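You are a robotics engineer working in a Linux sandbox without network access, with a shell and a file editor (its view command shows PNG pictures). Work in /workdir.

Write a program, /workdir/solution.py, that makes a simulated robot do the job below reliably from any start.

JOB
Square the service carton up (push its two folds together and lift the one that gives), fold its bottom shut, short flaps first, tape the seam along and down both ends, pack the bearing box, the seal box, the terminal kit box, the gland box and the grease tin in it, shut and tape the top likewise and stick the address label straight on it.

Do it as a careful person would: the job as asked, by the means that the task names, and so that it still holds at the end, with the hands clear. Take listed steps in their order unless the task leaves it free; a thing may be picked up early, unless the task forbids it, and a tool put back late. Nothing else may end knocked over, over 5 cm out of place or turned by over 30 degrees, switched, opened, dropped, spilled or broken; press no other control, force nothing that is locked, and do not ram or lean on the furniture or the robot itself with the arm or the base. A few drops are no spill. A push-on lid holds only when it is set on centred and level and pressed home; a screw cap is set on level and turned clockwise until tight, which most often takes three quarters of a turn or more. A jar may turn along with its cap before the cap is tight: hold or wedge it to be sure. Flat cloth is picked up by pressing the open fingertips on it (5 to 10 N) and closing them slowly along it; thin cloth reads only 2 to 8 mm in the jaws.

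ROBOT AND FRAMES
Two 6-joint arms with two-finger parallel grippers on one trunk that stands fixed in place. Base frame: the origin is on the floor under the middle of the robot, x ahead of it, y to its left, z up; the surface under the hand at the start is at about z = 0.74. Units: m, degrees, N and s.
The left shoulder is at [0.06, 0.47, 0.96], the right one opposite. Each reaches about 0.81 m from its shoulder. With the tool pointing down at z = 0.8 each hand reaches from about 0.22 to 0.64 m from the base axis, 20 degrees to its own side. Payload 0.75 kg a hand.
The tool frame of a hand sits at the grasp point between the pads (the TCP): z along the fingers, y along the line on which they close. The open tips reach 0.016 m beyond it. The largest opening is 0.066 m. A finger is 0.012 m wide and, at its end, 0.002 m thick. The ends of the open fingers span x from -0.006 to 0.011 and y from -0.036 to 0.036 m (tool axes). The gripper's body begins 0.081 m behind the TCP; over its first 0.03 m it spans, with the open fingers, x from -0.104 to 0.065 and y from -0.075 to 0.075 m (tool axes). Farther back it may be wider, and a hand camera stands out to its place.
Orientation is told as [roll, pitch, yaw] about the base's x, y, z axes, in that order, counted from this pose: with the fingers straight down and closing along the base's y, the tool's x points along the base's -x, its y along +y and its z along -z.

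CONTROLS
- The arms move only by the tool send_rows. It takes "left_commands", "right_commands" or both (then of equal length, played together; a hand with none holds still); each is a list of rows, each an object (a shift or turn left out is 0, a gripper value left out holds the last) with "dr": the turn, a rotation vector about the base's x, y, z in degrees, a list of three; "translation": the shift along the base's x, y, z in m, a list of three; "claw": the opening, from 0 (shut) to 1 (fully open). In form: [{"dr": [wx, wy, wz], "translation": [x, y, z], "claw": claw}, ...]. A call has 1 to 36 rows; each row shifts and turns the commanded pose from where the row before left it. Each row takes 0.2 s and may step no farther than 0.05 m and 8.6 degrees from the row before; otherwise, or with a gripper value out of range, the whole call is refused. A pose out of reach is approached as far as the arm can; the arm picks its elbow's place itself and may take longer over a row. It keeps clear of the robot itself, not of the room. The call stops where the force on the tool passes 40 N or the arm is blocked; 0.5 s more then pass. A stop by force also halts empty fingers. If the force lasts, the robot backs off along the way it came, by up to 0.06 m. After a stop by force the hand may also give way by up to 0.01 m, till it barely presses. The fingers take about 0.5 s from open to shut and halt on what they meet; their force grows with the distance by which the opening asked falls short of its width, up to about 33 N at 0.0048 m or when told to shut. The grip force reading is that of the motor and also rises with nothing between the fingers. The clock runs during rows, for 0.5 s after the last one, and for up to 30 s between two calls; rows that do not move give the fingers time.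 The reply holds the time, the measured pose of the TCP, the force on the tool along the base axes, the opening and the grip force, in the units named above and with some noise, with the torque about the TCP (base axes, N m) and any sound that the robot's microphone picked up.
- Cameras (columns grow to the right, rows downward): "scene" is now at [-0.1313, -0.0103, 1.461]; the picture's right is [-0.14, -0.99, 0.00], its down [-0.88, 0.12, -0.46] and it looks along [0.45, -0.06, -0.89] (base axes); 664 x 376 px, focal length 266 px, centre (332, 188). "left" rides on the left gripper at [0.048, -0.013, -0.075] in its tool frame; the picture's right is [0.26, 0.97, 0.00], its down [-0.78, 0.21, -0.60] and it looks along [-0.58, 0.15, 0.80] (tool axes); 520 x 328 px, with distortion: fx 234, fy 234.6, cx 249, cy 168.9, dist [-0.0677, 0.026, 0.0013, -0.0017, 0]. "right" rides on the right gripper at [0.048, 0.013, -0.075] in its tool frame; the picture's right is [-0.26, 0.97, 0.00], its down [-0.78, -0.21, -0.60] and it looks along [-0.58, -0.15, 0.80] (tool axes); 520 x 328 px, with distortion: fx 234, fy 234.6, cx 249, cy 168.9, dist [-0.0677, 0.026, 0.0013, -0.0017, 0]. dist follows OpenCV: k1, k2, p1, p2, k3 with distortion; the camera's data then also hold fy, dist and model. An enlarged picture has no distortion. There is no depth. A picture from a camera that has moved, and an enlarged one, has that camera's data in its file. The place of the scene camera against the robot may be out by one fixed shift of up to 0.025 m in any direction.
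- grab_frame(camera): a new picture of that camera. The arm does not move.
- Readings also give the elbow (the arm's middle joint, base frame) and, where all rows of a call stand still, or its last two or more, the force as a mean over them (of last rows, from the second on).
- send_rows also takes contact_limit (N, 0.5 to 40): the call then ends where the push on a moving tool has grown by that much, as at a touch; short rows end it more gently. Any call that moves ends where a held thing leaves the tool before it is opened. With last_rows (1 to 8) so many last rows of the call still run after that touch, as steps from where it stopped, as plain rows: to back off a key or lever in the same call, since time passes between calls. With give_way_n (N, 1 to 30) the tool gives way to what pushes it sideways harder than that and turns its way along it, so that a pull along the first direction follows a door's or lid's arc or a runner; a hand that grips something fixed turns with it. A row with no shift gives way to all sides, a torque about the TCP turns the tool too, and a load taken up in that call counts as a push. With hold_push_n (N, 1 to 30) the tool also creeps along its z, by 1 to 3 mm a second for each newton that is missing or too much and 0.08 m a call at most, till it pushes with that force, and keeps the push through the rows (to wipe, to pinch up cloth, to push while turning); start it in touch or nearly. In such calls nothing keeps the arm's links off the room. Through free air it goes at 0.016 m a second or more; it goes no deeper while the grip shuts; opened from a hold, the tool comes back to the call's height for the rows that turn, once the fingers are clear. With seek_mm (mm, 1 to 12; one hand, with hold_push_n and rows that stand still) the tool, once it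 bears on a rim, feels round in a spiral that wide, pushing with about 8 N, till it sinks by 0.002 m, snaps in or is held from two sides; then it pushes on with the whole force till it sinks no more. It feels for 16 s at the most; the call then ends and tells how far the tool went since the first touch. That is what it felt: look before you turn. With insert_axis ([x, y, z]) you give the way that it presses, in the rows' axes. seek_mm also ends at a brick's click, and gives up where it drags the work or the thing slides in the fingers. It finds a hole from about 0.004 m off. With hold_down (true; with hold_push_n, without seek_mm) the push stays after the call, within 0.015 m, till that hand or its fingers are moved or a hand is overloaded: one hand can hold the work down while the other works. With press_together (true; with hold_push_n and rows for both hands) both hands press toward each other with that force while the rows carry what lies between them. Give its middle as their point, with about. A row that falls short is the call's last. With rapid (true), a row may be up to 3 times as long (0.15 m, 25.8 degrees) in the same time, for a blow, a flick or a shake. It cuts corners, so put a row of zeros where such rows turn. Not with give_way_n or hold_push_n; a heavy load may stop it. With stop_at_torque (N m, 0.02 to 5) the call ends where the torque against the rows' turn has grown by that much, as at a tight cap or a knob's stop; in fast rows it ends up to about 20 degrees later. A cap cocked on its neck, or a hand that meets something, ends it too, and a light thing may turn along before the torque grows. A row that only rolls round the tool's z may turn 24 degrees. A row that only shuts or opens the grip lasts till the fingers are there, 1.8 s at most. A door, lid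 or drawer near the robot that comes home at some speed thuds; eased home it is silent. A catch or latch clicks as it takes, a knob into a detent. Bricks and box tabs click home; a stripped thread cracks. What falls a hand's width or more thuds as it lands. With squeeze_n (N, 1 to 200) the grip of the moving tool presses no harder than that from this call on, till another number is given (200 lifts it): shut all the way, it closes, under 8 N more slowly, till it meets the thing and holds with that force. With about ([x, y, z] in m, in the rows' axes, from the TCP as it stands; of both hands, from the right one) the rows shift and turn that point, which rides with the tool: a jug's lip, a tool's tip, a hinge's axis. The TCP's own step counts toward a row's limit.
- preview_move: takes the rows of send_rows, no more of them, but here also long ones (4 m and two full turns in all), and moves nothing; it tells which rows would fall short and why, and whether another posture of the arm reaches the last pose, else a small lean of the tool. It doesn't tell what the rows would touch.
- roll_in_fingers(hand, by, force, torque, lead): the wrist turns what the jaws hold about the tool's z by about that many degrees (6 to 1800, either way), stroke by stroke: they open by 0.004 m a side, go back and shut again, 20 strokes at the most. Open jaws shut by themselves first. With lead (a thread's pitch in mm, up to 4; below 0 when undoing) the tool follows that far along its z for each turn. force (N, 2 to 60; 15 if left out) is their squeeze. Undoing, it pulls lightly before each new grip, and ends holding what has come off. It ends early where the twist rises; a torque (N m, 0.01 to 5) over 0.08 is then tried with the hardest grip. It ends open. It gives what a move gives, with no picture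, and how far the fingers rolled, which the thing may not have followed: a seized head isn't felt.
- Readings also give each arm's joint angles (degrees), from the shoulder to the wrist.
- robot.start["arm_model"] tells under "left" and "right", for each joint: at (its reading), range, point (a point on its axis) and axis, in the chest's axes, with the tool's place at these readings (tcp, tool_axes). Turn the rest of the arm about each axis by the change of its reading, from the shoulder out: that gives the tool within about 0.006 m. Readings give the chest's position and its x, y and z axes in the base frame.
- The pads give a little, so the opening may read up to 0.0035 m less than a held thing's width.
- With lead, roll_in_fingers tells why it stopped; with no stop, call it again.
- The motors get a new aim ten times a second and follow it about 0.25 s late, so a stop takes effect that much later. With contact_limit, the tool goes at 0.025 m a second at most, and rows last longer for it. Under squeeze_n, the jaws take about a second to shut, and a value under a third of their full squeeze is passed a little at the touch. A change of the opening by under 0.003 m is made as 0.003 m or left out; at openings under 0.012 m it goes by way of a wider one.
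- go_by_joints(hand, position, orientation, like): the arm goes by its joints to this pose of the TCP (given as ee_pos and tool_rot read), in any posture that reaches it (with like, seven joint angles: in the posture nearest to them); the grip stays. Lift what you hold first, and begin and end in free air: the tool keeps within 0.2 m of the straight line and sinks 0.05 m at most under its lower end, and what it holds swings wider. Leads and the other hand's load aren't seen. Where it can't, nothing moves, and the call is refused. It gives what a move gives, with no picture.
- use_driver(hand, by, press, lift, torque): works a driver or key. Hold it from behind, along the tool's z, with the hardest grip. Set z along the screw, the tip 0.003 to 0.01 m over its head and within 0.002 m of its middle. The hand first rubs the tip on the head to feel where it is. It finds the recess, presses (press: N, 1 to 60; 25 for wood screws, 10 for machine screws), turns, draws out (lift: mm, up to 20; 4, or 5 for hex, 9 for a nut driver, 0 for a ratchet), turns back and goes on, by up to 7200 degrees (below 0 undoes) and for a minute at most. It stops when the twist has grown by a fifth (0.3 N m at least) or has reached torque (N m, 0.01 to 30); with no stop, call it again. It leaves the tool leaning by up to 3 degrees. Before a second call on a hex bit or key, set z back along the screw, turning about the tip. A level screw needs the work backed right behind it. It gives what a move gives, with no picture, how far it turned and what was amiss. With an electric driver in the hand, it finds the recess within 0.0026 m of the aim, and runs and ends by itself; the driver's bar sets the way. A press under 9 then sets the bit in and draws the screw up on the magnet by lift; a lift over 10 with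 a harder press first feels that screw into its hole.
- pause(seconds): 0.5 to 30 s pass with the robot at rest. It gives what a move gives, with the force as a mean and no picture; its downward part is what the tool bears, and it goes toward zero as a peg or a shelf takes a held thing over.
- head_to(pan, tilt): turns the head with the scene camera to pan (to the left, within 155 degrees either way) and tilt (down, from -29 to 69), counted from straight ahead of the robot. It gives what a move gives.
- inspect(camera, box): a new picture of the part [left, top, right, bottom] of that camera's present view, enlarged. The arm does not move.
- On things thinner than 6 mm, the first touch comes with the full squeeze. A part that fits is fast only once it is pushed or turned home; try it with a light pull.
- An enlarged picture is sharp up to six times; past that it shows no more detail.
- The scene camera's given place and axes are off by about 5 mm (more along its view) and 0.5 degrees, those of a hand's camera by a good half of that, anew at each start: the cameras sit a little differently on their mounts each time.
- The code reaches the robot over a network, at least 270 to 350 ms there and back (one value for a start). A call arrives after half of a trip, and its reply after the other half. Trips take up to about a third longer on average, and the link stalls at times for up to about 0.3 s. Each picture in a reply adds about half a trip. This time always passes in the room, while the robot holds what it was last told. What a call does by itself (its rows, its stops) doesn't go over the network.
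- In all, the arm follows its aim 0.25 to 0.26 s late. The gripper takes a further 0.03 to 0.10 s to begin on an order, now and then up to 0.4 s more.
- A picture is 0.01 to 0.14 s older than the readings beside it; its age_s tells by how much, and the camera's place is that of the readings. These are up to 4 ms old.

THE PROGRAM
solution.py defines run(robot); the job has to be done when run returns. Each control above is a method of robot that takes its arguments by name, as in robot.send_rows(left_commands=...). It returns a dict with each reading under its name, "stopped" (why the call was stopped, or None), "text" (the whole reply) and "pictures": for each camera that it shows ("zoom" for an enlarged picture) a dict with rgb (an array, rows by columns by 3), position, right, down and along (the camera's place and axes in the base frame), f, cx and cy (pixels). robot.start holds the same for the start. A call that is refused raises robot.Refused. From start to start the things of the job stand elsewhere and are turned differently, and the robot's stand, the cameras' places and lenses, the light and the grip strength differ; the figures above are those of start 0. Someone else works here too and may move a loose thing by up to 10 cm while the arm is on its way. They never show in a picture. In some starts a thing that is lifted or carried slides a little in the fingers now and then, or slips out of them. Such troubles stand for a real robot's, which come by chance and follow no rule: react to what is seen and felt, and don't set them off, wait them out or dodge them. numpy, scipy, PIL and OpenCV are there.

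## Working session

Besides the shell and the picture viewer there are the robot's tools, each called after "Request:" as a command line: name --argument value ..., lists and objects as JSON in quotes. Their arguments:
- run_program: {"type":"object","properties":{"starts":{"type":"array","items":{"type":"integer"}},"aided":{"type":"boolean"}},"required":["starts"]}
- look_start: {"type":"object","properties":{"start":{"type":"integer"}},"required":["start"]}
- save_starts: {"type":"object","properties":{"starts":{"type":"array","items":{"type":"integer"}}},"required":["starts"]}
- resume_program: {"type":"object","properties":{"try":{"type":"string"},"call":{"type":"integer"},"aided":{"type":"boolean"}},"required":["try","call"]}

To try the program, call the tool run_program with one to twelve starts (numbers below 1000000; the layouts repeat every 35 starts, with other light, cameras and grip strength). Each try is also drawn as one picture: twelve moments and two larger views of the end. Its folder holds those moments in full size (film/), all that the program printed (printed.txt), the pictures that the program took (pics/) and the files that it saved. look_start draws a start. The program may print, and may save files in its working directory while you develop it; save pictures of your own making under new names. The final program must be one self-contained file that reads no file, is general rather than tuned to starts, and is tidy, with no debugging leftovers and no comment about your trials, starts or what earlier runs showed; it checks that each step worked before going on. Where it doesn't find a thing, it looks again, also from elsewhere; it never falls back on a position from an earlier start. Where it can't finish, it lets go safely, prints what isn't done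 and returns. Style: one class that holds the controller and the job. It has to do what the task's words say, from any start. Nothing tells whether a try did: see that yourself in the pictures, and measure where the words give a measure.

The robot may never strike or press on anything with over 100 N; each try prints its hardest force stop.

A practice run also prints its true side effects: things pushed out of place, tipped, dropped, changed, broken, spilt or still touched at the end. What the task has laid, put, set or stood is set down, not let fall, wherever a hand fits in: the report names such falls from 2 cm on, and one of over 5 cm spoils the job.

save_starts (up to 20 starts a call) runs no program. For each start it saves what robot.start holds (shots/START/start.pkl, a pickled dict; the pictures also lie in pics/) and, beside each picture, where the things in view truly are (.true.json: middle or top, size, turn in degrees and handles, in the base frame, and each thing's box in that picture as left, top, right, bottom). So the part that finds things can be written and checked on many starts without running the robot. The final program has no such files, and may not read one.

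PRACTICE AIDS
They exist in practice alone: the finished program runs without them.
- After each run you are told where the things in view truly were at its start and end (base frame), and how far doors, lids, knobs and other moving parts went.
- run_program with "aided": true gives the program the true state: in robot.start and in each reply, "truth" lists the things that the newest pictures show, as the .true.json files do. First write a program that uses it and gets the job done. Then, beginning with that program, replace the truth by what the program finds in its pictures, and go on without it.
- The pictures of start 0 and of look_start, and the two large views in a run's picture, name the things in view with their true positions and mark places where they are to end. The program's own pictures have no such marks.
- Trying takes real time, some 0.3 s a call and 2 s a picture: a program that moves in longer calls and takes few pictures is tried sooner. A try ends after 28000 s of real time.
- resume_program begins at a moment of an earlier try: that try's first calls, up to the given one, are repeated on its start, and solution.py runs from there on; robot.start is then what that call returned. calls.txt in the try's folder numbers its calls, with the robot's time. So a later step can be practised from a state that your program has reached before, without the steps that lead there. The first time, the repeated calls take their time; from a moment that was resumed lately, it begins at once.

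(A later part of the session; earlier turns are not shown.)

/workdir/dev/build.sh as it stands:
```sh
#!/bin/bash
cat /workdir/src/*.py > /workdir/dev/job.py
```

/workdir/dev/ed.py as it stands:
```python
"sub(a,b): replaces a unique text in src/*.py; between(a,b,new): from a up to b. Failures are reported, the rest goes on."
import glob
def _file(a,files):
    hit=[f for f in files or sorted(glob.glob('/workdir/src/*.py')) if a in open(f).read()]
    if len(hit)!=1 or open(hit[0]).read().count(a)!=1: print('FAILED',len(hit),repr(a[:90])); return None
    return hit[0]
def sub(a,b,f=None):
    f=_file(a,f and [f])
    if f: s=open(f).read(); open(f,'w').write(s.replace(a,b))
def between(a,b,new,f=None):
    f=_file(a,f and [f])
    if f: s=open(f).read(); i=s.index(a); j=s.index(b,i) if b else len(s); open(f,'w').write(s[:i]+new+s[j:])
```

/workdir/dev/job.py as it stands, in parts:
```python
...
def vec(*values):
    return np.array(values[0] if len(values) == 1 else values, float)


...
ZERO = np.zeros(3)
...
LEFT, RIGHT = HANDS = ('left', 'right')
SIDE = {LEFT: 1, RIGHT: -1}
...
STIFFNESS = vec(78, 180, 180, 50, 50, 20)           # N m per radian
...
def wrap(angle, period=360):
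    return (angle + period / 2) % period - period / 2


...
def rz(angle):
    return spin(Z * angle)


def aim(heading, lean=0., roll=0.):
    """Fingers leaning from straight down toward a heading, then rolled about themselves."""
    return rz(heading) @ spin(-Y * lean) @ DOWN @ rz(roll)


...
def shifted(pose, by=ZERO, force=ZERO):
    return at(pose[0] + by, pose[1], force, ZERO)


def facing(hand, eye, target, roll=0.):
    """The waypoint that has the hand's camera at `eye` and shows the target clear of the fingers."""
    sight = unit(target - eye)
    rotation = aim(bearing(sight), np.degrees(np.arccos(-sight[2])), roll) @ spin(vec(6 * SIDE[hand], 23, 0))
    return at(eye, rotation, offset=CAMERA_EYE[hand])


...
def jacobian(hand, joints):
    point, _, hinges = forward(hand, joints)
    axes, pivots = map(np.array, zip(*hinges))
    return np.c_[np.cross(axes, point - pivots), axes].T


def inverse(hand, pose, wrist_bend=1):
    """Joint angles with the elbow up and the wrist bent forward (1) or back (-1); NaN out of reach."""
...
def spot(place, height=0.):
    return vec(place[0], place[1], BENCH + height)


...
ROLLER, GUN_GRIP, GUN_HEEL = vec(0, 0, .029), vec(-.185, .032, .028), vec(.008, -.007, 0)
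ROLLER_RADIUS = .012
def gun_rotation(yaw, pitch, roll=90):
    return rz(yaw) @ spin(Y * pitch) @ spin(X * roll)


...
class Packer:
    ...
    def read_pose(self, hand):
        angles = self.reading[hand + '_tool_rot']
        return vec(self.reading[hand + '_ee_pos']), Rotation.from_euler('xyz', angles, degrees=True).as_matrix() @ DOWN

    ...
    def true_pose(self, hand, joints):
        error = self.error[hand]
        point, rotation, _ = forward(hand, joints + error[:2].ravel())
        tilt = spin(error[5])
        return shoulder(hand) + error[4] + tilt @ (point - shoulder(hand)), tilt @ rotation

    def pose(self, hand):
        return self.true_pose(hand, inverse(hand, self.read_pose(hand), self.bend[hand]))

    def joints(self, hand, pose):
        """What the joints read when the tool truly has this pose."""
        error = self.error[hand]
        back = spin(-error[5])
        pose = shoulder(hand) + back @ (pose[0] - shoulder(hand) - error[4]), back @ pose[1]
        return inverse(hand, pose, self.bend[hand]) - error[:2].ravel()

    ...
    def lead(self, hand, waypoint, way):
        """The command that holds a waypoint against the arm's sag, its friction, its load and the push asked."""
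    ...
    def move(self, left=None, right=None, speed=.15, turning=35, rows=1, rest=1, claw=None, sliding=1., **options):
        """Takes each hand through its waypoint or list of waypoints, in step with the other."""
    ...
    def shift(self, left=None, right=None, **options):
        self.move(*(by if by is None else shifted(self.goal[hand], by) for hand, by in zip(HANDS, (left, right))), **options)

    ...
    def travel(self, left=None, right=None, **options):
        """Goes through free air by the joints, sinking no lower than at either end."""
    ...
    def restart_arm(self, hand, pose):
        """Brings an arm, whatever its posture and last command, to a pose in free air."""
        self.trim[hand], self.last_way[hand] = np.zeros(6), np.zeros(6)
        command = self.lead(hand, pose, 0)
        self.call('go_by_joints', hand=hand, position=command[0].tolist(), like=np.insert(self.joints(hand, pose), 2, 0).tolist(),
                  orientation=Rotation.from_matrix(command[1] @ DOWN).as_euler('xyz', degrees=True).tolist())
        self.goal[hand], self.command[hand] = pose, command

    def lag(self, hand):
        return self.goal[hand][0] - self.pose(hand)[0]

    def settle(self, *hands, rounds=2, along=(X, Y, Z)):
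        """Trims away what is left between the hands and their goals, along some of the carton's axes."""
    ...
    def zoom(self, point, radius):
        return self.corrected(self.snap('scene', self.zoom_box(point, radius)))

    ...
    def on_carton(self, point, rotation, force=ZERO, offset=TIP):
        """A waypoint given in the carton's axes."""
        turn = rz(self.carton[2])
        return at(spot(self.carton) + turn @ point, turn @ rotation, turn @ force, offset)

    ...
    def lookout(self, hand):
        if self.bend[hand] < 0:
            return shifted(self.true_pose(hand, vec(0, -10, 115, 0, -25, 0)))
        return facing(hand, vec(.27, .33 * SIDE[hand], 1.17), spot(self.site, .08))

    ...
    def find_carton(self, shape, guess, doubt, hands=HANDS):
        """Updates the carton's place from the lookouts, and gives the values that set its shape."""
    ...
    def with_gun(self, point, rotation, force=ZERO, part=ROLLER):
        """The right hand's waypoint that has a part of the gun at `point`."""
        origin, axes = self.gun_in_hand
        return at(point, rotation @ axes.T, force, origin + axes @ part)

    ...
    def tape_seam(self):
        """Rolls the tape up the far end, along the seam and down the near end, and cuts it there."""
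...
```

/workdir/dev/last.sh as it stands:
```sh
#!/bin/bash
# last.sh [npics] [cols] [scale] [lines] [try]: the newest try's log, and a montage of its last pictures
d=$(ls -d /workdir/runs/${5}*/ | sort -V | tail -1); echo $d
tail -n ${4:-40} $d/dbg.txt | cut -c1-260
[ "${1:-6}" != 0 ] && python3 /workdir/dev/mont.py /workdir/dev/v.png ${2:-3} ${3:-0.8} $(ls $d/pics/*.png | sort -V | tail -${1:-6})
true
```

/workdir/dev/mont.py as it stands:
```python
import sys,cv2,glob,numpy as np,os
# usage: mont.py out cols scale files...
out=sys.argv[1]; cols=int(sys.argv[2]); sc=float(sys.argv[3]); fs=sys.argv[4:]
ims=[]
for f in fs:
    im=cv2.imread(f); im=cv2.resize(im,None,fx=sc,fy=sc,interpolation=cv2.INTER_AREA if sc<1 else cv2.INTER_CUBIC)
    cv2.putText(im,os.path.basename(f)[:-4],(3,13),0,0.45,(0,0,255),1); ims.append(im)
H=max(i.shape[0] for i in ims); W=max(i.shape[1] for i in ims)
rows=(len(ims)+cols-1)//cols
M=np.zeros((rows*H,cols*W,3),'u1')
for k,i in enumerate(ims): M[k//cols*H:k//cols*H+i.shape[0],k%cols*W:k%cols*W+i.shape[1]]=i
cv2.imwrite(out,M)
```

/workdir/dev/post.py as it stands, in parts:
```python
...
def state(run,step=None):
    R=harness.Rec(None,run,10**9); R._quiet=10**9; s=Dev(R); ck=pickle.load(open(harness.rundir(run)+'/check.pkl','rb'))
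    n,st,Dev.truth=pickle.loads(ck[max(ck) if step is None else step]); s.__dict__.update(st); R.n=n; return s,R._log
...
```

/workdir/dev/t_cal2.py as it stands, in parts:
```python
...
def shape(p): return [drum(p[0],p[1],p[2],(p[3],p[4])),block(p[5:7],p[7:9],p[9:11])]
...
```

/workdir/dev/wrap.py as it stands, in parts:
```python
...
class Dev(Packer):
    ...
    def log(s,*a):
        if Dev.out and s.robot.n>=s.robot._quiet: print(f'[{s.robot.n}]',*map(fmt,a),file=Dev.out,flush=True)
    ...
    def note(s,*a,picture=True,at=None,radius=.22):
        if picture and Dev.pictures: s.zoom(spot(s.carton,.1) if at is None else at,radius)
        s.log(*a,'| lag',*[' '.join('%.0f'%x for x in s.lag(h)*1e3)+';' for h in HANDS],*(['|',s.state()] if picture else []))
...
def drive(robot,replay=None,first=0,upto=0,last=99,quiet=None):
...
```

```bash
cd /workdir; cat > /tmp/a.py <<'E'
import sys; sys.path.insert(0,'/workdir/dev')
from post import *
s,L=state('071')
print(s.joints(RIGHT,s.lookout(RIGHT)), s.lookout(RIGHT)[0]); s.bend[RIGHT]=-1
print(s.joints(RIGHT,s.lookout(RIGHT)), s.lookout(RIGHT)[0])
print(L[-2][:2], L[-3][2]['right_joint angles'])
E
python3 /tmp/a.py; dev/last.sh 0 3 1 25; sed -n 1,80p dev/harness.py
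```

```text
[ 28.422 -15.75   98.631  18.133  87.198 -40.055] [ 0.301 -0.268  1.113]
[  0. -10. 115.   0. -25.  -0.] [ 0.55  -0.455  1.227]
('go_by_joints', {'hand': 'right', 'position': [0.549272390441744, -0.47, 1.235569813884663], 'like': [1.1102230246251565e-15, -9.99999999999999, 0.0, 115.0, 5.329070518200751e-15, -24.999999999999996, -1.5543122344752192e-15], 'orientation': [180.0, -78.37810252573553, 180.0]}) [28.5, -15.8, 0.0, 98.3, 17.9, 87.6, -39.7]
/workdir/runs/071_start21/
[145] short -15 | lag -1 -2 -0; -2 -0 -3;
[146] short 0 | lag 2 2 0; -3 -3 -3;
[147] short 15 | lag 1 0 2; -3 0 -0;
[148] short 30 | lag -1 -3 2; -4 2 -2;
[149] short 45 | lag -2 -4 1; -4 1 -2;
[151] short 60 | lag -1 -3 1; -4 -0 -2; | [369m -55m 921m -91 90] lb=56 rb=56 rw=89
[154] short 75 | lag 1 -3 -0; 1 2 -2;
[157] short 90 | lag 0 -4 0; 0 2 0; | [367m -56m 921m -91 90] lb=92 rb=91 rw=89
[158] short 105 | lag 4 -1 5; 0 4 1;
[161] short 120 | lag -0 -2 3; 3 1 1; | [367m -56m 921m -91 90] lb=132 rb=126 rw=89
[164] short 133 | lag 1 -5 6; -1 4 4;
[167] short 146 | lag 1 2 1; 1 0 -1;
[169] short | lag 2 2 1; 2 0 -0; | [365m -55m 921m -91 90] lb=152 rb=152 rw=89
[178] carton [364m -57m -90 89.5 89.4 612m 3.7] [234m 681m 711m] | [367m -55m 921m -90 90] lb=93 rb=93 rw=89
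[178] STEP 4 turn it lengthwise t 344.5
[190] carton [392m -51m -25.7 90.1 91.1 -3.1 2.9] [400m 651m 658m] | [393m -51m 921m -26 90] ft=1 lb=93 rb=92 rw=88
[190] STEP 5 fold the long bottom flaps t 374.2
[201] long [1m 0m -1m] | lag 1 0 -1; -2 -3 0; | [394m -49m 921m -26 90] bb=90 fb=2 ft=1 lb=93 rb=92 rw=88
[209] long [-1m 1m 2m] | lag -6 -4 0; -1 1 2; | [396m -46m 921m -26 90] bb=48 bt=4 fb=90 ft=1 lb=93 rb=92 rw=88
[214] carton [392m -48m -24.6 89.7 89.6 49.3 47.8] [451m 561m 716m] | [395m -45m 921m -26 90] bb=48 bt=2 fb=48 lb=93 rb=92 rw=88
[214] STEP 6 hold the bottom shut t 414.8
[222] held [-33m -6m 195m] | lag 3 -1 0; 3 2 3; | [396m -45m 921m -26 90] bb=90 bt=2 fb=90 lb=92 rb=92 rw=88
[225] carton [393m -46m -25 90 89.9 91.7 88.7] [363m 433m] | [396m -45m 921m -26 90] bb=90 bt=2 fb=90 lb=92 rb=92 rw=88
[225] STEP 7 take the tape gun t 436.6
[227] TROUBLE go_by_joints was refused: it found no way there; nothing moved [1051 893 628 449 1011 337]
"""Development only: records every call, and replays the first calls of an earlier try."""
import pickle, os, sys, numpy as np, cv2, json
class Mismatch(BaseException): pass
def pack(r):
    if not isinstance(r,dict): return r
    r=dict(r); P={}
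    for c,p in r.get('pictures',{}).items():
        p=dict(p); p['rgb']=cv2.imencode('.png',np.ascontiguousarray(p['rgb']),[cv2.IMWRITE_PNG_COMPRESSION,1])[1].tobytes(); P[c]=p
    r['pictures']=P; return r
def unpack(r):
    if not isinstance(r,dict): return r
    r=dict(r); P={}
    for c,p in r.get('pictures',{}).items():
        p=dict(p); p['rgb']=cv2.imdecode(np.frombuffer(p['rgb'],'u1'),1); P[c]=p
    r['pictures']=P; return r
def rundir(name):
    name=str(name)
    if os.path.isdir(name): return name
    import glob
    g=glob.glob('/workdir/runs/%s*'%(name.zfill(3)+'_' if name.isdigit() else name)); return sorted(g)[0]
def load(name):
    out=[]
    with open(rundir(name)+'/log.pkl','rb') as f:
        while True:
            try: out.append(pickle.load(f))
            except EOFError: return out
def same(a,b):
    if isinstance(a,dict): return isinstance(b,dict) and a.keys()==b.keys() and all(same(a[k],b[k]) for k in a)
    if isinstance(a,(list,tuple,np.ndarray)): return isinstance(b,(list,tuple,np.ndarray)) and len(a)==len(b) and all(same(x,y) for x,y in zip(a,b))
    if isinstance(a,(float,np.floating)): return abs(a-b)<2e-5
    return a==b
class OffRefused(Exception): pass
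class Rec:
    def __init__(s,robot,replay=None,upto=0,strict=True):
        s._r=robot; s.n=0; s._log=load(replay) if replay else None; s._upto=upto if replay else 0; s._strict=strict
        s.Refused=robot.Refused if robot else OffRefused
        s._f=open('log.pkl','wb') if robot else None
        first=s._log[0] if replay else ('start',{},pack(robot.start))
        s.start=unpack(first[2]); s._w(first)
    def _w(s,e):
        if s._f: pickle.dump(e,s._f); s._f.flush()
    def __getattr__(s,name):
        def call(**kw):
            s.n+=1
            if s.n<=s._upto:
                if s.n>=len(s._log): raise Mismatch(s.n-1,'end of log')
                e=s._log[s.n]
                if e[0]!=name or (s._strict and not same(e[1],kw)): raise Mismatch(s.n-1,name,e[0])
                s._w(e)
                if isinstance(e[2],str): raise s.Refused(e[2])
                return unpack(e[2])
            try: r=getattr(s._r,name)(**kw)
            except s._r.Refused as x:
                s._w((name,kw,str(x))); raise
            s._w((name,kw,pack(r))); return r
        return call
```

```bash
cd /workdir; cat > /tmp/e.py <<'E'
from ed import *
between("    def lookout(self, hand):","    def find_carton(",'''    def stretched(self, hand):
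        return shifted(self.true_pose(hand, vec(0, -35, 135, 0, 20 * self.bend[hand], 0)))

    def lookout(self, hand):
        if self.bend[hand] < 0:
            return self.stretched(hand)
        return facing(hand, vec(.27, .33 * SIDE[hand], 1.17), spot(self.site, .08))

    def park(self, *hands):
        self.travel(**{hand: self.lookout(hand) for hand in hands or HANDS}, claw=1)

    def flip_wrist(self, hand):
        self.travel(**{hand: self.stretched(hand)})
        self.bend[hand] *= -1
        self.restart_arm(hand, self.stretched(hand))
        self.log('flipped', self.reading[hand + '_joint angles'])  #dev

''')
E
PYTHONPATH=dev python3 /tmp/e.py; python3 dev/go.py 071 7
```

```text
(225, 'send_rows', 'send_rows')
resume 071_start21 225
```

Request:
resume_program --try "071_start21" --call 225 --aided true

```text
start 21: the program ran to its end; ended at 627 s after 109 calls; force stops 0; side effects: none; picture: runs/072_start21/film.png
truly, at the start (base frame, m): service carton middle [0.44, 0.035, 0.742], turned -90.0 degrees; bearing box middle [0.418, 0.226, 0.757], turned -71.0 degrees; service carton inside top [0.395, 0.035, 0.828], turned -90.0 degrees; seal box middle [0.474, 0.336, 0.752], turned 170.0 degrees; terminal kit box middle [0.316, 0.41, 0.758], turned 76.0 degrees; gland box middle [0.322, 0.205, 0.756], turned 61.0 degrees; grease tin middle [0.32, -0.32, 0.758], turned -90.0 degrees; address label middle [0.59, 0.28, 0.815], turned -90.0 degrees; service carton front bottom flap middle [0.346, 0.035, 0.742], turned to 0.0 degrees (shut 90.0, open 0.0); service carton left bottom flap middle [0.35, 0.07, 0.749], turned to 0.0 degrees (shut 90.0, open 0.0); service carton back bottom flap middle [0.346, -0.135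, 0.752], turned to 0.0 degrees (shut 90.0, open 0.0); service carton left wall middle [0.44, 0.07, 0.749], turned to 2.0 degrees (shut 90.0, open 0.0); service carton back wall middle [0.44, -0.135, 0.752], turned to 178.0 degrees (shut 90.0, open 0.0); label feeder middle [0.616, 0.28, 0.777], turned -90.0 degrees; service carton left top flap middle [0.53, 0.07, 0.749], turned to 0.0 degrees (shut 90.0, open 0.0); service carton front top flap middle [0.534, 0.035, 0.742], turned to 0.0 degrees (shut 90.0, open 0.0)
truly, at the end (base frame, m): service carton middle [0.358, -0.122, 0.876], turned -26.0 degrees; bearing box middle [0.418, 0.226, 0.757], turned -71.0 degrees; service carton inside top [0.396, -0.044, 0.921], turned -26.0 degrees; seal box middle [0.474, 0.336, 0.752], turned 170.0 degrees; terminal kit box middle [0.316, 0.41, 0.758], turned 76.0 degrees; gland box middle [0.322, 0.206, 0.756], turned 61.0 degrees; grease tin middle [0.32, -0.32, 0.758], turned -90.0 degrees; address label middle [0.59, 0.28, 0.815], turned -90.0 degrees; service carton left bottom flap middle [0.327, -0.013, 0.921], turned to 92.4 degrees (shut 90.0, open 0.0); red tape gun middle [0.46, -0.392, 0.769], turned 10.0 degrees; service carton left wall middle [0.289, 0.007, 0.876], turned to 87.7 degrees (shut 90.0, open 0.0); service carton back bottom flap middle [0.42, -0.007, 0.927], turned to 90.3 degrees (shut 90.0, open 0.0); service carton back wall middle [0.439, 0.032, 0.876], turned to 92.3 degrees (shut 90.0, open 0.0); parcel tape roll middle [0.45, -0.615, 0.764], turned -90.0 degrees; service carton front bottom flap middle [0.377, -0.083, 0.927], turned to 90.2 degrees (shut 90.0, open 0.0); service carton left top flap middle [0.289, 0.007, 0.787], turned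 to 0.0 degrees (shut 90.0, open 0.0)
truly, parts that move: service carton front bottom flap turns from 90 (shut) to 0 (open) degrees: 0 at the start, -0.2 to 90.3 on the way, 90.2 at the end; service carton left bottom flap turns from 90 (shut) to 0 (open) degrees: 0 at the start, -39.6 to 151.7 on the way, 92.4 at the end; service carton back bottom flap turns from 90 (shut) to 0 (open) degrees: 0 at the start, 0 to 90.3 on the way, 90.3 at the end; service carton left wall turns from 90 (shut) to 0 (open) degrees: 2 at the start, 2 to 135 on the way, 87.7 at the end; service carton back wall turns from 90 (shut) to 0 (open) degrees: 178 at the start, 45 to 178 on the way, 92.3 at the end; service carton left top flap turns from 90 (shut) to 0 (open) degrees: 0 at the start, 0 to 0 on the way, 0 at the end; service carton front top flap turns from 90 (shut) to 0 (open) degrees: 0 at the start, -3 to 3 on the way, 0.9 at the end; service carton back top flap turns from 90 (shut) to 0 (open) degrees: 0 at the start, -1.5 to 5.1 on the way, 1.6 at the end
```

```bash
cd /workdir; dev/last.sh 24 6 0.45 50
```

```text
/workdir/runs/072_start21/
[231] tape gun [613m -412m 10.2] 888m | [464m -386m 769m 10 0]
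[238] gun gripped 22m | lag 3 0 0; 4 -0 1; | [395m -46m 921m -26 90] bb=90 bt=2 fb=90 lb=92 rb=92 rw=88
[242] tape gun [6m -2m 4m -1.5 2.3 -250m] [451m 538m] | [437m -382m 968m -13 93]
[242] STEP 8 tape the bottom t 471.7
[249] roll mine [132m 2m -55m] pitch 120 side 0.0 tilt -0.5 true [139m 8m -60m] pitch 117 [395m -46m 921m -26 90] bb=90 bt=2 fb=90 ft=1 lb=92 rb=92 rw=88 lag [4m -2m 1m] F [17.2 10.9 -9.6]
[250] heard rip
[252] roll mine [132m 1m -38m] pitch 119 side -0.1 tilt -0.6 true [139m 8m -43m] pitch 116 [395m -46m 921m -26 90] bb=90 bt=2 fb=90 ft=1 lb=92 rb=92 rw=88 lag [8m -2m -3m] F [17.6 11.6 -8.9]
[253] heard rip
[255] roll mine [131m -1m -24m] pitch 119 side -0.3 tilt -0.5 true [140m 6m -30m] pitch 115 [395m -46m 921m -26 90] bb=90 bt=2 fb=90 ft=1 lb=92 rb=92 rw=88 lag [9m -1m -2m] F [13 9.5 -9.4]
[256] heard rip
[257] roll mine [130m -2m -11m] pitch 118 side -0.3 tilt -0.4 true [140m 5m -18m] pitch 114 [395m -46m 921m -26 90] bb=90 bt=2 fb=90 ft=1 lb=92 rb=92 rw=88 lag [7m 0m 0m] F [8.4 2.3 -11.1]
[258] heard rip
[260] roll mine [125m -1m 11m] pitch 116 side 0.5 tilt -1.0 true [133m 7m 6m] pitch 113 [395m -46m 921m -26 90] bb=90 bt=2 fb=90 ft=1 lb=92 rb=92 rw=88 lag [9m 2m -7m] F [6.1 947m 2.2]
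[263] roll mine [110m 2m 16m] pitch 116 side -0.7 tilt -0.3 true [114m 9m 13m] pitch 114 [395m -46m 921m -26 90] bb=90 bt=2 fb=90 ft=1 lb=92 rb=92 rw=88 lag [18m -6m -0m] F [11.2 10.2 -6]
[266] edge mine [121m -1m 20m] pitch 105 side -0.2 tilt 0.1 true [126m 4m 18m] pitch 104 [395m -46m 921m -26 90] bb=90 bt=2 fb=90 ft=1 lb=92 rb=92 rw=88 lag [-0m 0m 1m] F [12.3 12 -5.6]
[269] roll mine [118m -2m 13m] pitch 101 side -0.1 tilt 0.2 true [118m 0m 13m] pitch 101 [395m -46m 921m -26 90] bb=90 bt=2 fb=90 ft=1 lb=92 rb=92 rw=88 lag [-3m 2m 3m] F [-5.4 -7.5 2.1]
[270] heard rip
[271] roll mine [87m -1m 12m] pitch 101 side -0.2 tilt 0.2 true [87m 1m 13m] pitch 101 [395m -46m 921m -26 90] bb=90 bt=2 fb=90 ft=1 lb=92 rb=92 rw=88 lag [-1m 0m 3m] F [9.1 8.6 400m]
[272] heard rip
[274] roll mine [60m -1m 12m] pitch 101 side -0.2 tilt 0.2 true [60m -1m 13m] pitch 101 [395m -46m 921m -26 90] bb=90 bt=2 fb=90 ft=1 lb=92 rb=92 rw=88 lag [1m 0m 3m] F [-4 -7 1.9]
[275] heard rip
[277] roll mine [36m -1m 12m] pitch 101 side -0.2 tilt 0.2 true [37m 2m 12m] pitch 101 [395m -46m 921m -26 90] bb=90 bt=2 fb=90 ft=1 lb=92 rb=92 rw=88 lag [-0m 0m 4m] F [-4.6 -6.9 3]
[281] side | lag -0 1 -6; 0 -1 4; | [395m -47m 921m -26 90] bb=90 fb=90 ft=1 lb=92 rb=92 rw=88
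[282] heard rip
[283] roll mine [9m -2m 12m] pitch 88 side -0.3 tilt 0.4 true [9m 1m 12m] pitch 88 [395m -47m 921m -26 90] bb=90 fb=90 ft=1 lb=92 rb=92 rw=88 lag [-0m 1m 3m] F [6.5 7.6 -500m]
[284] heard rip, rip
[285] roll mine [-20m -2m 11m] pitch 73 side -0.5 tilt 0.5 true [-20m 0m 12m] pitch 73 [395m -46m 921m -26 90] bb=90 fb=90 ft=1 lb=92 rb=92 rw=88 lag [2m 1m 3m] F [3.8 8.7 -500m]
[286] heard rip
[287] roll mine [-48m -3m 11m] pitch 59 side -0.6 tilt 0.7 true [-47m -1m 12m] pitch 58 [395m -46m 921m -26 90] bb=90 fb=90 ft=1 lb=92 rb=92 rw=88 lag [2m 1m 4m] F [1166m 101m 4.1]
[288] heard rip
[289] roll mine [-77m -3m 10m] pitch 47 side -0.8 tilt 1.0 true [-75m -2m 12m] pitch 46 [395m -46m 921m -26 90] bb=90 fb=90 ft=1 lb=92 rb=92 rw=88 lag [-0m 0m 6m] F [3.3 -7.7 1.5]
[290] heard rip, rip
[292] roll mine [-105m -2m 9m] pitch 38 side -0.4 tilt 0.8 true [-103m 1m 13m] pitch 37 [395m -46m 921m -26 90] bb=90 fb=90 lb=92 rb=92 rw=88 lag [2m 0m 6m] F [1.8 -9.5 100m]
[294] roll mine [-133m -3m -4m] pitch 38 side -0.6 tilt 1.3 true [-131m 1m -2m] pitch 37 [395m -46m 921m -26 90] bb=90 fb=90 lb=92 rb=92 rw=88 lag [5m 0m 12m] F [2.3 -3.7 -1200m]
[298] edge mine [-144m 1m -4m] pitch 33 side 0.2 tilt -0.5 true [-144m 3m -2m] pitch 32 [395m -46m 921m -26 90] bb=90 fb=90 lb=92 rb=92 rw=88 lag [-1m -0m 0m] F [4.9 -8.5 -3.5]
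[299] heard rip
[301] roll mine [-125m -1m -3m] pitch 34 side -0.8 tilt -0.5 true [-130m -2m -7m] pitch 36 [395m -46m 921m -26 90] bb=90 fb=90 lb=92 rb=92 rw=88 lag [-11m -1m 1m] F [-8.7 10.9 -9.4]
[304] roll mine [-124m -2m -17m] pitch 34 side -0.7 tilt -0.9 true [-131m -3m -23m] pitch 37 [395m -46m 921m -26 90] bb=90 fb=90 lb=92 rb=92 rw=88 lag [-12m 0m -1m] F [-4.8 1208m 1100m]
[306] roll mine [-124m -1m -33m] pitch 34 side -0.5 tilt -0.9 true [-133m -4m -40m] pitch 37 [396m -46m 921m -26 90] bb=90 fb=90 lb=92 rb=92 rw=88 lag [-11m 0m 0m] F [-4.6 845m 2]
[309] roll mine [-124m -2m -51m] pitch 34 side -0.9 tilt -0.7 true [-133m -4m -58m] pitch 37 [396m -46m 921m -26 90] bb=90 fb=90 lb=92 rb=92 rw=88 lag [-12m 0m 1m] F [-3.1 -540m 400m]
[312] roll mine [-123m -2m -49m] pitch 41 side -0.7 tilt -0.4 true [-133m -3m -54m] pitch 45 [396m -46m 921m -26 90] bb=90 fb=90 lb=92 rb=92 rw=88 lag [-11m 0m 0m] F [-3.1 5.2 -11.8]
[313] heard snap
[314] roll mine [-124m -0m -48m] pitch 49 side -0.4 tilt -0.5 true [-135m -2m -53m] pitch 52 [396m -46m 921m -26 90] bb=90 fb=90 lb=92 rb=92 rw=88 lag [-9m -1m -1m] F [-6.1 10.5 -9.1]
[317] roll mine [-127m 1m -48m] pitch 57 side 0.2 tilt -0.6 true [-137m -2m -51m] pitch 60 [396m -46m 921m -26 90] bb=90 fb=90 lb=92 rb=92 rw=88 lag [-8m 1m -1m] F [-1.8 -529m -100m]
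[320] roll mine [-130m 2m -45m] pitch 63 side 0.9 tilt -1.1 true [-141m 0m -47m] pitch 66 [396m -46m 921m -26 90] bb=90 fb=90 lb=92 rb=92 rw=88 lag [-4m 1m -4m] F [-5.3 3.4 3.4]
[322] away mine [-165m -5m -45m] pitch 55 side -0.3 tilt 0.3 true [-176m -5m -48m] pitch 58 [396m -46m 921m -26 90] bb=90 fb=90 lb=92 rb=92 rw=88 lag [-2m 4m 2m] F [3.9 -8.6 -1.4]
[326] taped | lag 1 -1 -0; 2 2 2; | [396m -44m 921m -26 90] bb=90 bt=2 fb=90 lb=92 rb=92 rw=88
[326] STEP 9 put the tape gun back t 599
[334] flipped [0 -35.3 0 134.7 300m 19.8 -300m]
[334] END t 626.7
```

View /workdir/dev/v.png

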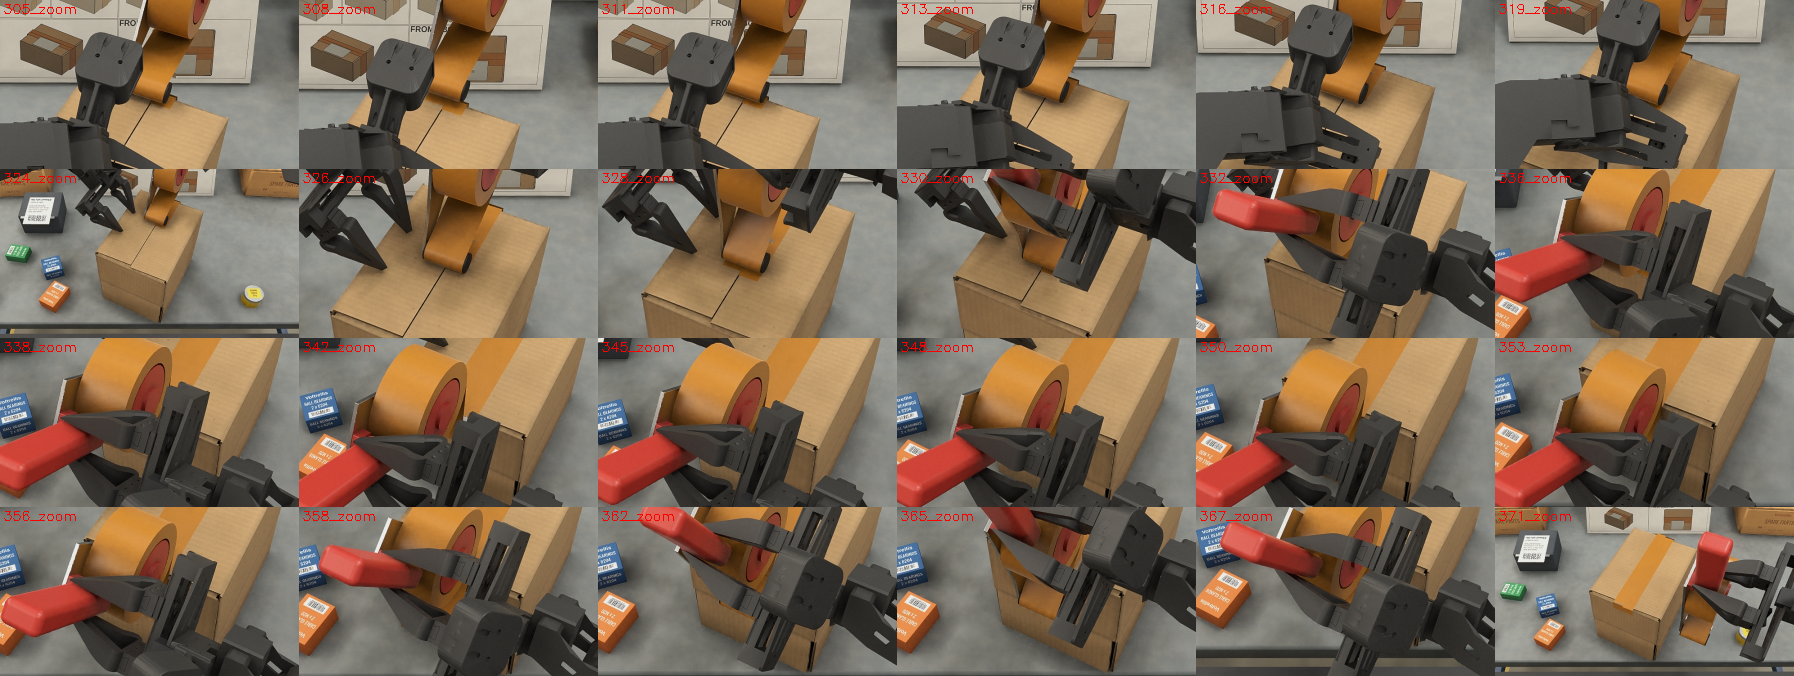

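View /workdir/runs/072_start21/film.png

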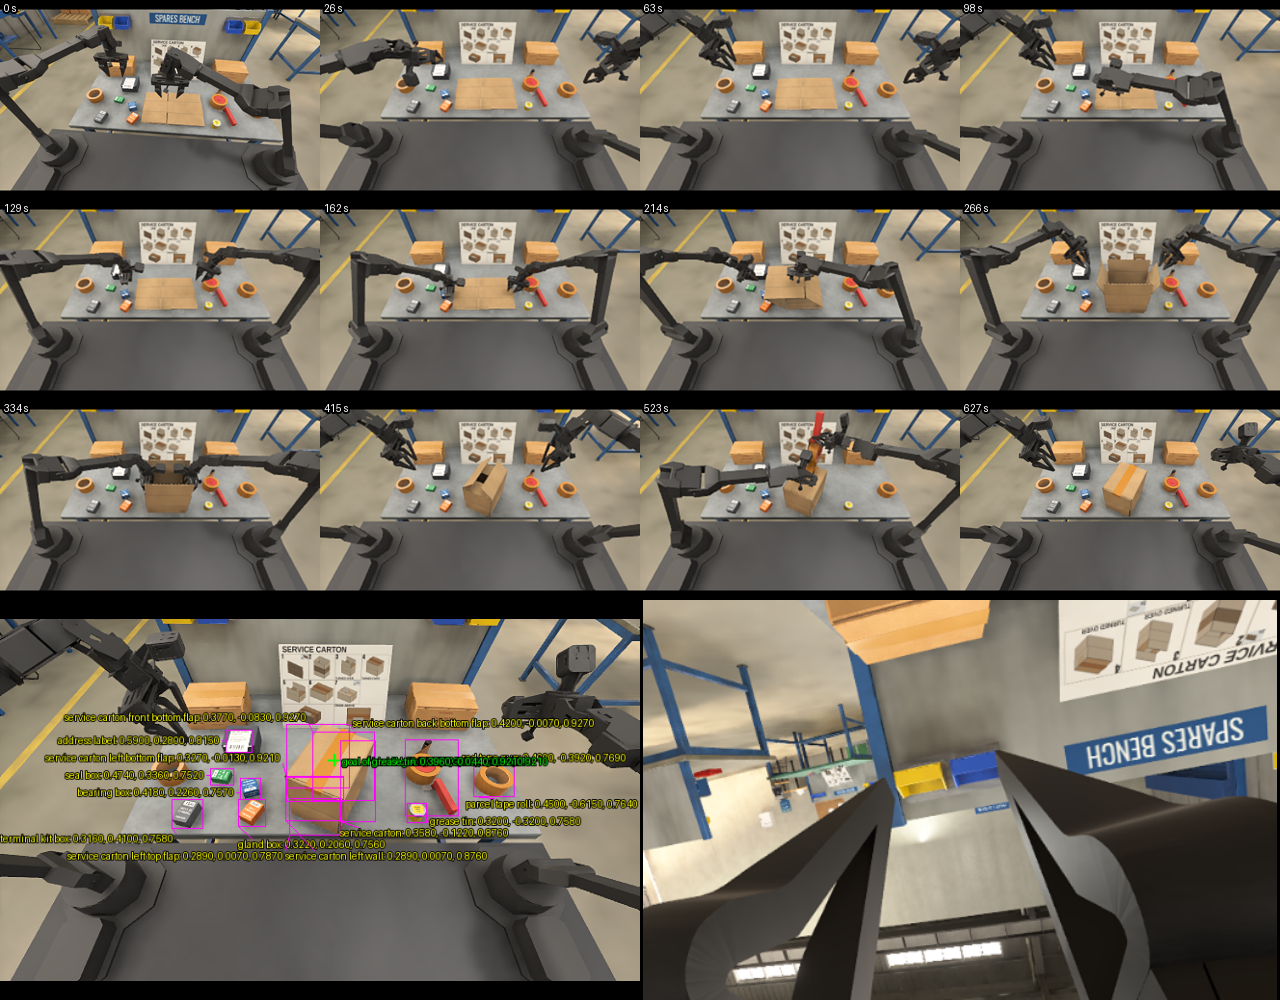

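```bash
cd /workdir; d=runs/072_start21/pics; python3 - <<'E'
import cv2,numpy as np
d='/workdir/runs/072_start21/pics/'
a=cv2.imread(d+'371_zoom.png'); print(a.shape)
h,w=a.shape[:2]
a=cv2.resize(a[int(h*.1):int(h*.95),int(w*.25):int(w*.75)],None,fx=2.6,fy=2.6,interpolation=cv2.INTER_CUBIC)
ims=[cv2.imread(d+n+'_zoom.png') for n in('342','345','362','365')]
b=np.vstack([np.hstack(ims[:2]),np.hstack(ims[2:])])
b=cv2.resize(b,(int(b.shape[1]*a.shape[0]/b.shape[0]),a.shape[0]))
cv2.imwrite('/workdir/dev/v.png',cv2.resize(np.hstack([a,b]),None,fx=.8,fy=.8))
E
```

```text
(376, 664, 3)
```

View /workdir/dev/v.png

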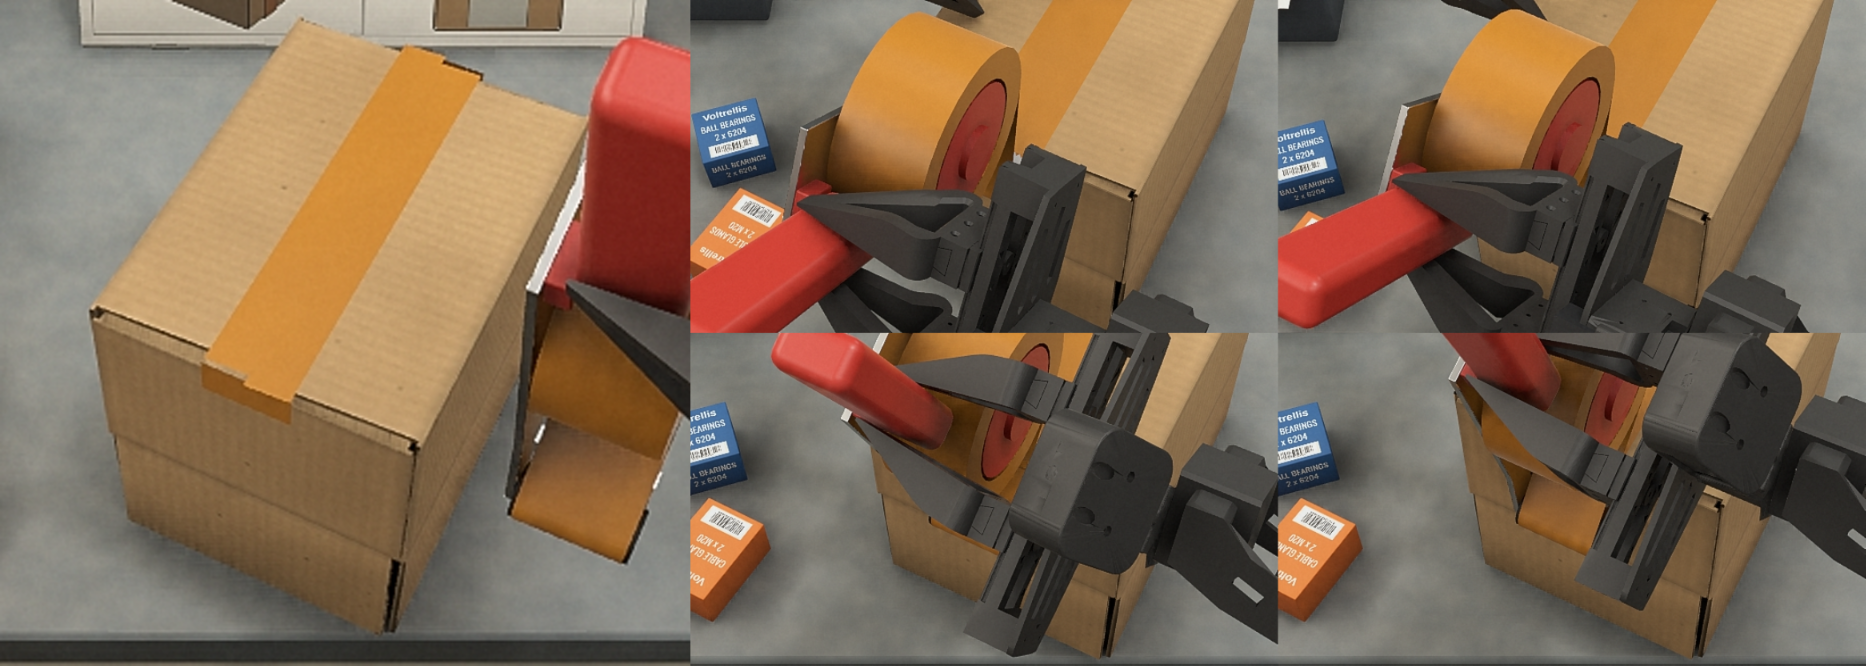

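```bash
cd /workdir; cat > dev/t_force.py <<'E'
import sys; sys.path.insert(0,'/workdir/dev')
exec(open('/workdir/dev/job.py').read()+open('/workdir/dev/wrap.py').read())
def est(s,hand,offset):
    q=inverse(hand,s.read_pose(hand),s.bend[hand]); p,R=s.pose(hand); keep=s.trim[hand]; s.trim[hand]=np.zeros(6)
    free=inverse(hand,s.lead(hand,(p,R,np.zeros(6)),0),s.bend[hand]); s.trim[hand]=keep
    qc=inverse(hand,s.command[hand],s.bend[hand]); J=jacobian(hand,q); arm=R@offset
    A=np.array([np.degrees(np.r_[e,np.cross(arm,e)]@J/STIFFNESS) for e in np.eye(3)]).T
    w=1/vec(.15,.6,.32,.18,.22,.1)
    F=np.linalg.lstsq(A*w[:,None],(qc-free)*w,rcond=None)[0]; return F,qc-free
def rn(s,*a,picture=True):
    o,A=s.gun_in_hand; F,d=est(s,RIGHT,o+A@ROLLER); turn=rz(s.carton[2]); p,R=s.pose(RIGHT)
    s.zoom(p+R@(o+A@ROLLER),.1); t=Dev.truth['red tape gun']
    G=R@A; C=p+R@(o+A@vec(-.142,.051,.029)); 
    print(s.robot.n,a[0],'pos',((p+R@(o+A@ROLLER)-spot(s.carton,s.rim))@turn*1e3).round(),'F',(F@turn).round(1),'goalF',(s.goal[RIGHT][2][:3]@turn).round(1),'dq',d.round(1),'dC',((vec(t['centre'])-C)@G*1e3).round(1),'dH',((vec(t['handles'][0])-C)@G*1e3).round(1))
Dev.roller=rn
try: drive(None,sys.argv[1],8,10**9,8)
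except harness.Mismatch as m: print(m)
E
python3 dev/t_force.py 072
```

```text
249 roll pos [132.   2. -55.] F [-6.6 -2.4  1.4] goalF [-7. -0.  0.] dq [ 2.  -1.   1.1 -0.1 -0.2  3.4] dC [-2.8  2.9 -3.1] dH [-95.5 -18.6  -0.9]
252 roll pos [132.   1. -38.] F [-7.5 -5.7  3.6] goalF [-7. -0.  0.] dq [ 1.7 -1.   0.9 -0.3 -0.   4.6] dC [-2.6  3.6 -3.2] dH [-95.5 -18.3  -1.1]
255 roll pos [131.  -1. -24.] F [-7.4 -5.9  4.2] goalF [-7. -0.  0.] dq [ 1.6 -1.1  0.9 -0.2  0.1  4.8] dC [-2.6  4.1 -2.6] dH [-94.9 -18.9  -0.8]
257 roll pos [130.  -2. -11.] F [-7.6 -3.8  2.3] goalF [-7. -0.  0.] dq [ 2.2 -1.2  0.6 -0.2  0.2  4.3] dC [-2.9  4.  -3.1] dH [-94.5 -19.2  -1.3]
260 roll pos [125.  -1.  11.] F [-6.8 -3.7 -1.3] goalF [-6.5  0.   0. ] dq [ 1.9  1.5  0.6 -0.9  0.1  2.8] dC [-2.8  4.  -3.1] dH [-95.5 -18.3  -0.7]
263 roll pos [110.   2.  16.] F [-0.3 -0.9 -0.5] goalF [-5. -0.  0.] dq [-0.1 -0.7  0.9 -0.3  0.3 -0. ] dC [-1.8  2.3 -2.2] dH [-94.5 -17.5  -0.2]
266 edge pos [121.  -1.  20.] F [ 1.   3.5 -1.1] goalF [0. 0. 0.] dq [ 0.3 -1.1  1.2  0.5  0.5 -0.6] dC [-1.6  2.7 -2.8] dH [-94.6 -17.3  -0.7]
269 roll pos [118.  -2.  13.] F [ 0.6  4.5 -8.4] goalF [ 0.   0.  -5.5] dq [ 0.6  1.8  0.5 -1.   0.7 -1.8] dC [-1.1  1.9 -2.3] dH [-94.5 -15.8  -1. ]
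271 roll pos [87. -1. 12.] F [ 1.   4.7 -8.6] goalF [ 0.   0.  -5.5] dq [ 0.4  0.1  1.2 -0.9  0.8 -2.1] dC [-1.5  1.3 -2. ] dH [-94.9 -15.8  -1.1]
274 roll pos [60. -1. 12.] F [ 0.6  3.8 -8.6] goalF [ 0.   0.  -5.5] dq [ 0.4  1.9  0.1 -1.2  0.7 -1.9] dC [-0.9  1.6 -1.7] dH [-94.4 -15.3  -2.2]
277 roll pos [36. -1. 12.] F [ 0.2  4.1 -9.2] goalF [ 0.   0.  -5.5] dq [ 0.5  1.9  0.1 -1.2  0.7 -1.8] dC [-1.1  1.9 -2.8] dH [-94.6 -15.3  -1.9]
283 roll pos [ 9. -2. 12.] F [  1.7  12.1 -13. ] goalF [ 0.   0.  -5.5] dq [ 0.8  0.5  1.   0.4  1.3 -1.5] dC [-0.9  2.1 -2.8] dH [-94.4 -15.5  -2.9]
285 roll pos [-20.  -2.  11.] F [-2.3 -4.6 -2.1] goalF [ 0.   0.  -5.5] dq [ 0.3  0.6  0.9 -0.2  1.1  1.3] dC [-0.5  2.2 -3.3] dH [-94.4 -14.9  -3.3]
287 roll pos [-48.  -3.  11.] F [  1.3  12.1 -14.2] goalF [ 0.   0.  -5.5] dq [0.3 1.9 0.9 0.1 0.8 2.5] dC [ 0.2  2.7 -3.3] dH [-93.4 -15.   -3.9]
289 roll pos [-77.  -3.  10.] F [-0.2  9.3 -8.5] goalF [ 0.   0.  -5.5] dq [0.5 1.7 0.2 0.5 0.5 2.9] dC [ 0.3  2.8 -3.3] dH [-93.4 -15.5  -4.9]
292 roll pos [-105.   -2.    9.] F [ 0.2  3.4 -6.7] goalF [ 0.   0.  -5.5] dq [ 0.   1.8 -0.1  1.1  0.7  2.5] dC [ 0.1  3.7 -4.7] dH [-92.9 -15.   -5.9]
294 roll pos [-133.   -3.   -4.] F [ 0.3 -5.5  1.2] goalF [ 0.   0.  -5.5] dq [-0.1  1.2 -0.   0.5  0.6 -0.7] dC [ 1.   3.4 -4.4] dH [-92.1 -14.5  -5.4]
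298 edge pos [-144.    1.   -4.] F [-0.7 -7.   2.9] goalF [0. 0. 0.] dq [ 0.3  1.5 -0.5  0.5  0.4 -1.2] dC [ 0.5  2.  -5.2] dH [-93.5 -15.3  -6.2]
301 roll pos [-125.   -1.   -3.] F [ 3.5 -9.4  4.2] goalF [7. 0. 0.] dq [-1.4 -0.5  0.6  0.4  0.3 -3.4] dC [ 1.9  0.8 -3.8] dH [-92.3 -12.3  -5.6]
304 roll pos [-124.   -2.  -17.] F [ 3.7 -7.6  3.3] goalF [7. 0. 0.] dq [-1.5  1.5  0.3  0.5  0.3 -3.1] dC [ 2.4 -0.7 -4.5] dH [-92.5 -12.6  -6.4]
306 roll pos [-124.   -1.  -33.] F [ 3.7 -8.9  3.2] goalF [7. 0. 0.] dq [-1.5  1.3  0.4  0.8  0.5 -3.1] dC [ 2.3 -0.7 -3.7] dH [-92.6 -12.2  -5.9]
309 roll pos [-124.   -2.  -51.] F [ 3.8 -5.6  3. ] goalF [7. 0. 0.] dq [-1.5  1.3  0.6  0.3  0.5 -3. ] dC [ 2.3 -0.6 -4.2] dH [-91.9 -12.1  -6.2]
312 roll pos [-123.   -2.  -49.] F [ 1.5 -3.1  1.4] goalF [4. 0. 0.] dq [-0.6 -0.4 -0.3  0.   0.7 -1.3] dC [ 1.6 -0.4 -4.3] dH [-93.2 -11.8  -6. ]
314 roll pos [-124.   -0.  -48.] F [ 1.9 -2.   0.1] goalF [4. 0. 0.] dq [-0.8 -0.5  0.7 -0.2  0.6 -1.1] dC [ 2.  -0.6 -3.6] dH [-92.7 -12.2  -5.1]
317 roll pos [-127.    1.  -48.] F [  1.6 -12.    4.8] goalF [4. 0. 0.] dq [-0.7  1.1  0.5  0.7  0.6 -2.4] dC [ 1.2 -0.6 -3.6] dH [-92.9 -12.5  -5.9]
320 roll pos [-130.    2.  -45.] F [ 2.9 -9.5  1.7] goalF [4. 0. 0.] dq [-1.1  1.5  0.8  0.8  0.8 -2.2] dC [ 0.5 -0.7 -3.2] dH [-94.  -12.6  -5.2]
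322 away pos [-165.   -5.  -45.] F [-0.3 -1.2  1.4] goalF [0. 0. 0.] dq [ 0.2  1.6 -0.4  0.  -0.1 -0.2] dC [ 1.  -0.3 -4. ] dH [-92.5 -11.9  -6.1]
```

```bash
cd /workdir; cat > /tmp/e.py <<'E'
from ed import *
between("    def tape_seam(self):",None,'''    def tape_seam(self):
        """Rolls the tape up the far end, along the seam and down the near end, and cuts it there."""
        turn, end = rz(self.carton[2]), .124 + ROLLER_RADIUS

        def roller(u, height, pitch, force=ZERO, by=ZERO):
            point = spot(self.carton, self.rim + .002) + turn @ (vec(u, 0, height) + by)
            return self.with_gun(point, gun_rotation(self.carton[2], pitch), turn @ force)

        def roll(way, stations, depth=0., force=7.5):
            """The gun yields in the fingers, so the depth that keeps the roller pressed on is felt on the way."""
            for station in stations:
                self.move(right=roller(*station, way * force, way * depth), speed=.03, turning=15, rows=3)
                self.settle(RIGHT, rounds=1, along=(Y, Z) if way[0] else [Y])
                self.roller('roll', depth)  #dev
                depth = np.clip(depth - self.lag(RIGHT) @ turn @ way, -.01, .025)
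            return depth

        def round_edge(*stations):
            self.trim[RIGHT] = np.zeros(6)
            self.move(right=[roller(*station) for station in stations], speed=.03, turning=15)
            self.settle(RIGHT)
            self.roller('edge')  #dev

        def beside_seam(height, press=0.):
            return self.on_carton(vec(0, .06, self.rim + .002 + height), aim(-90, 45), -Z * press)

        self.move(right=[roller(.17, .03, 100, by=-Y * .16), roller(.17, 0, 105), roller(end + .012, -.056, 120)])
        round_edge((end, -.056, 120))
        depth = roll(-X, [(end, height, 120) for height in (-.056, -.056, -.04, -.025, -.012)])
        roll(-X, [(end, -.002, 116)], depth, 6.5)
        round_edge((end + .004 - depth, .006, 113), (end - .003, .018, 110), (end - .014, .018, 105))
        depth = roll(-Z, [(u, ROLLER_RADIUS, 100) for u in (.118, .09, .065, .04)])
        self.shift(left=Z * .025)
        self.move([shifted(self.goal[LEFT], turn @ vec(-.04, .09, .03)), beside_seam(.04), beside_seam(.012)])
        self.move(beside_seam(0, 12), rows=4)
        self.note('side')  #dev
        roll(-Z, [(u, ROLLER_RADIUS, pitch) for u, pitch in
                  ((.01, 88), (-.02, 74), (-.05, 60), (-.08, 48), (-.105, 39), (-.118, 35))], depth)
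        round_edge((.008 - end, .016, 33), (-.008 - end, .01, 32), (-.008 - end, -.004, 32))
        depth = roll(X, [(-end, height, 33) for height in (-.004, -.004, -.004, -.02, -.036, -.052)])
        roll(X, [(-end, -.052, pitch) for pitch in (41, 48, 55, 62)], depth, 5)
        self.move(right=roller(-end - .03, -.045, 55), speed=.03)
        self.roller('away')  #dev
        self.move(right=[roller(-end - .03, .04, 55), roller(-end, .04, 65, by=-Y * .16)])
        self.shift(left=Z * .05)
        self.park(LEFT)
        self.note('taped')  #dev
''')
E
PYTHONPATH=dev python3 /tmp/e.py; python3 dev/go.py 072 7 225
```

```text
resume 072_start21 225
```

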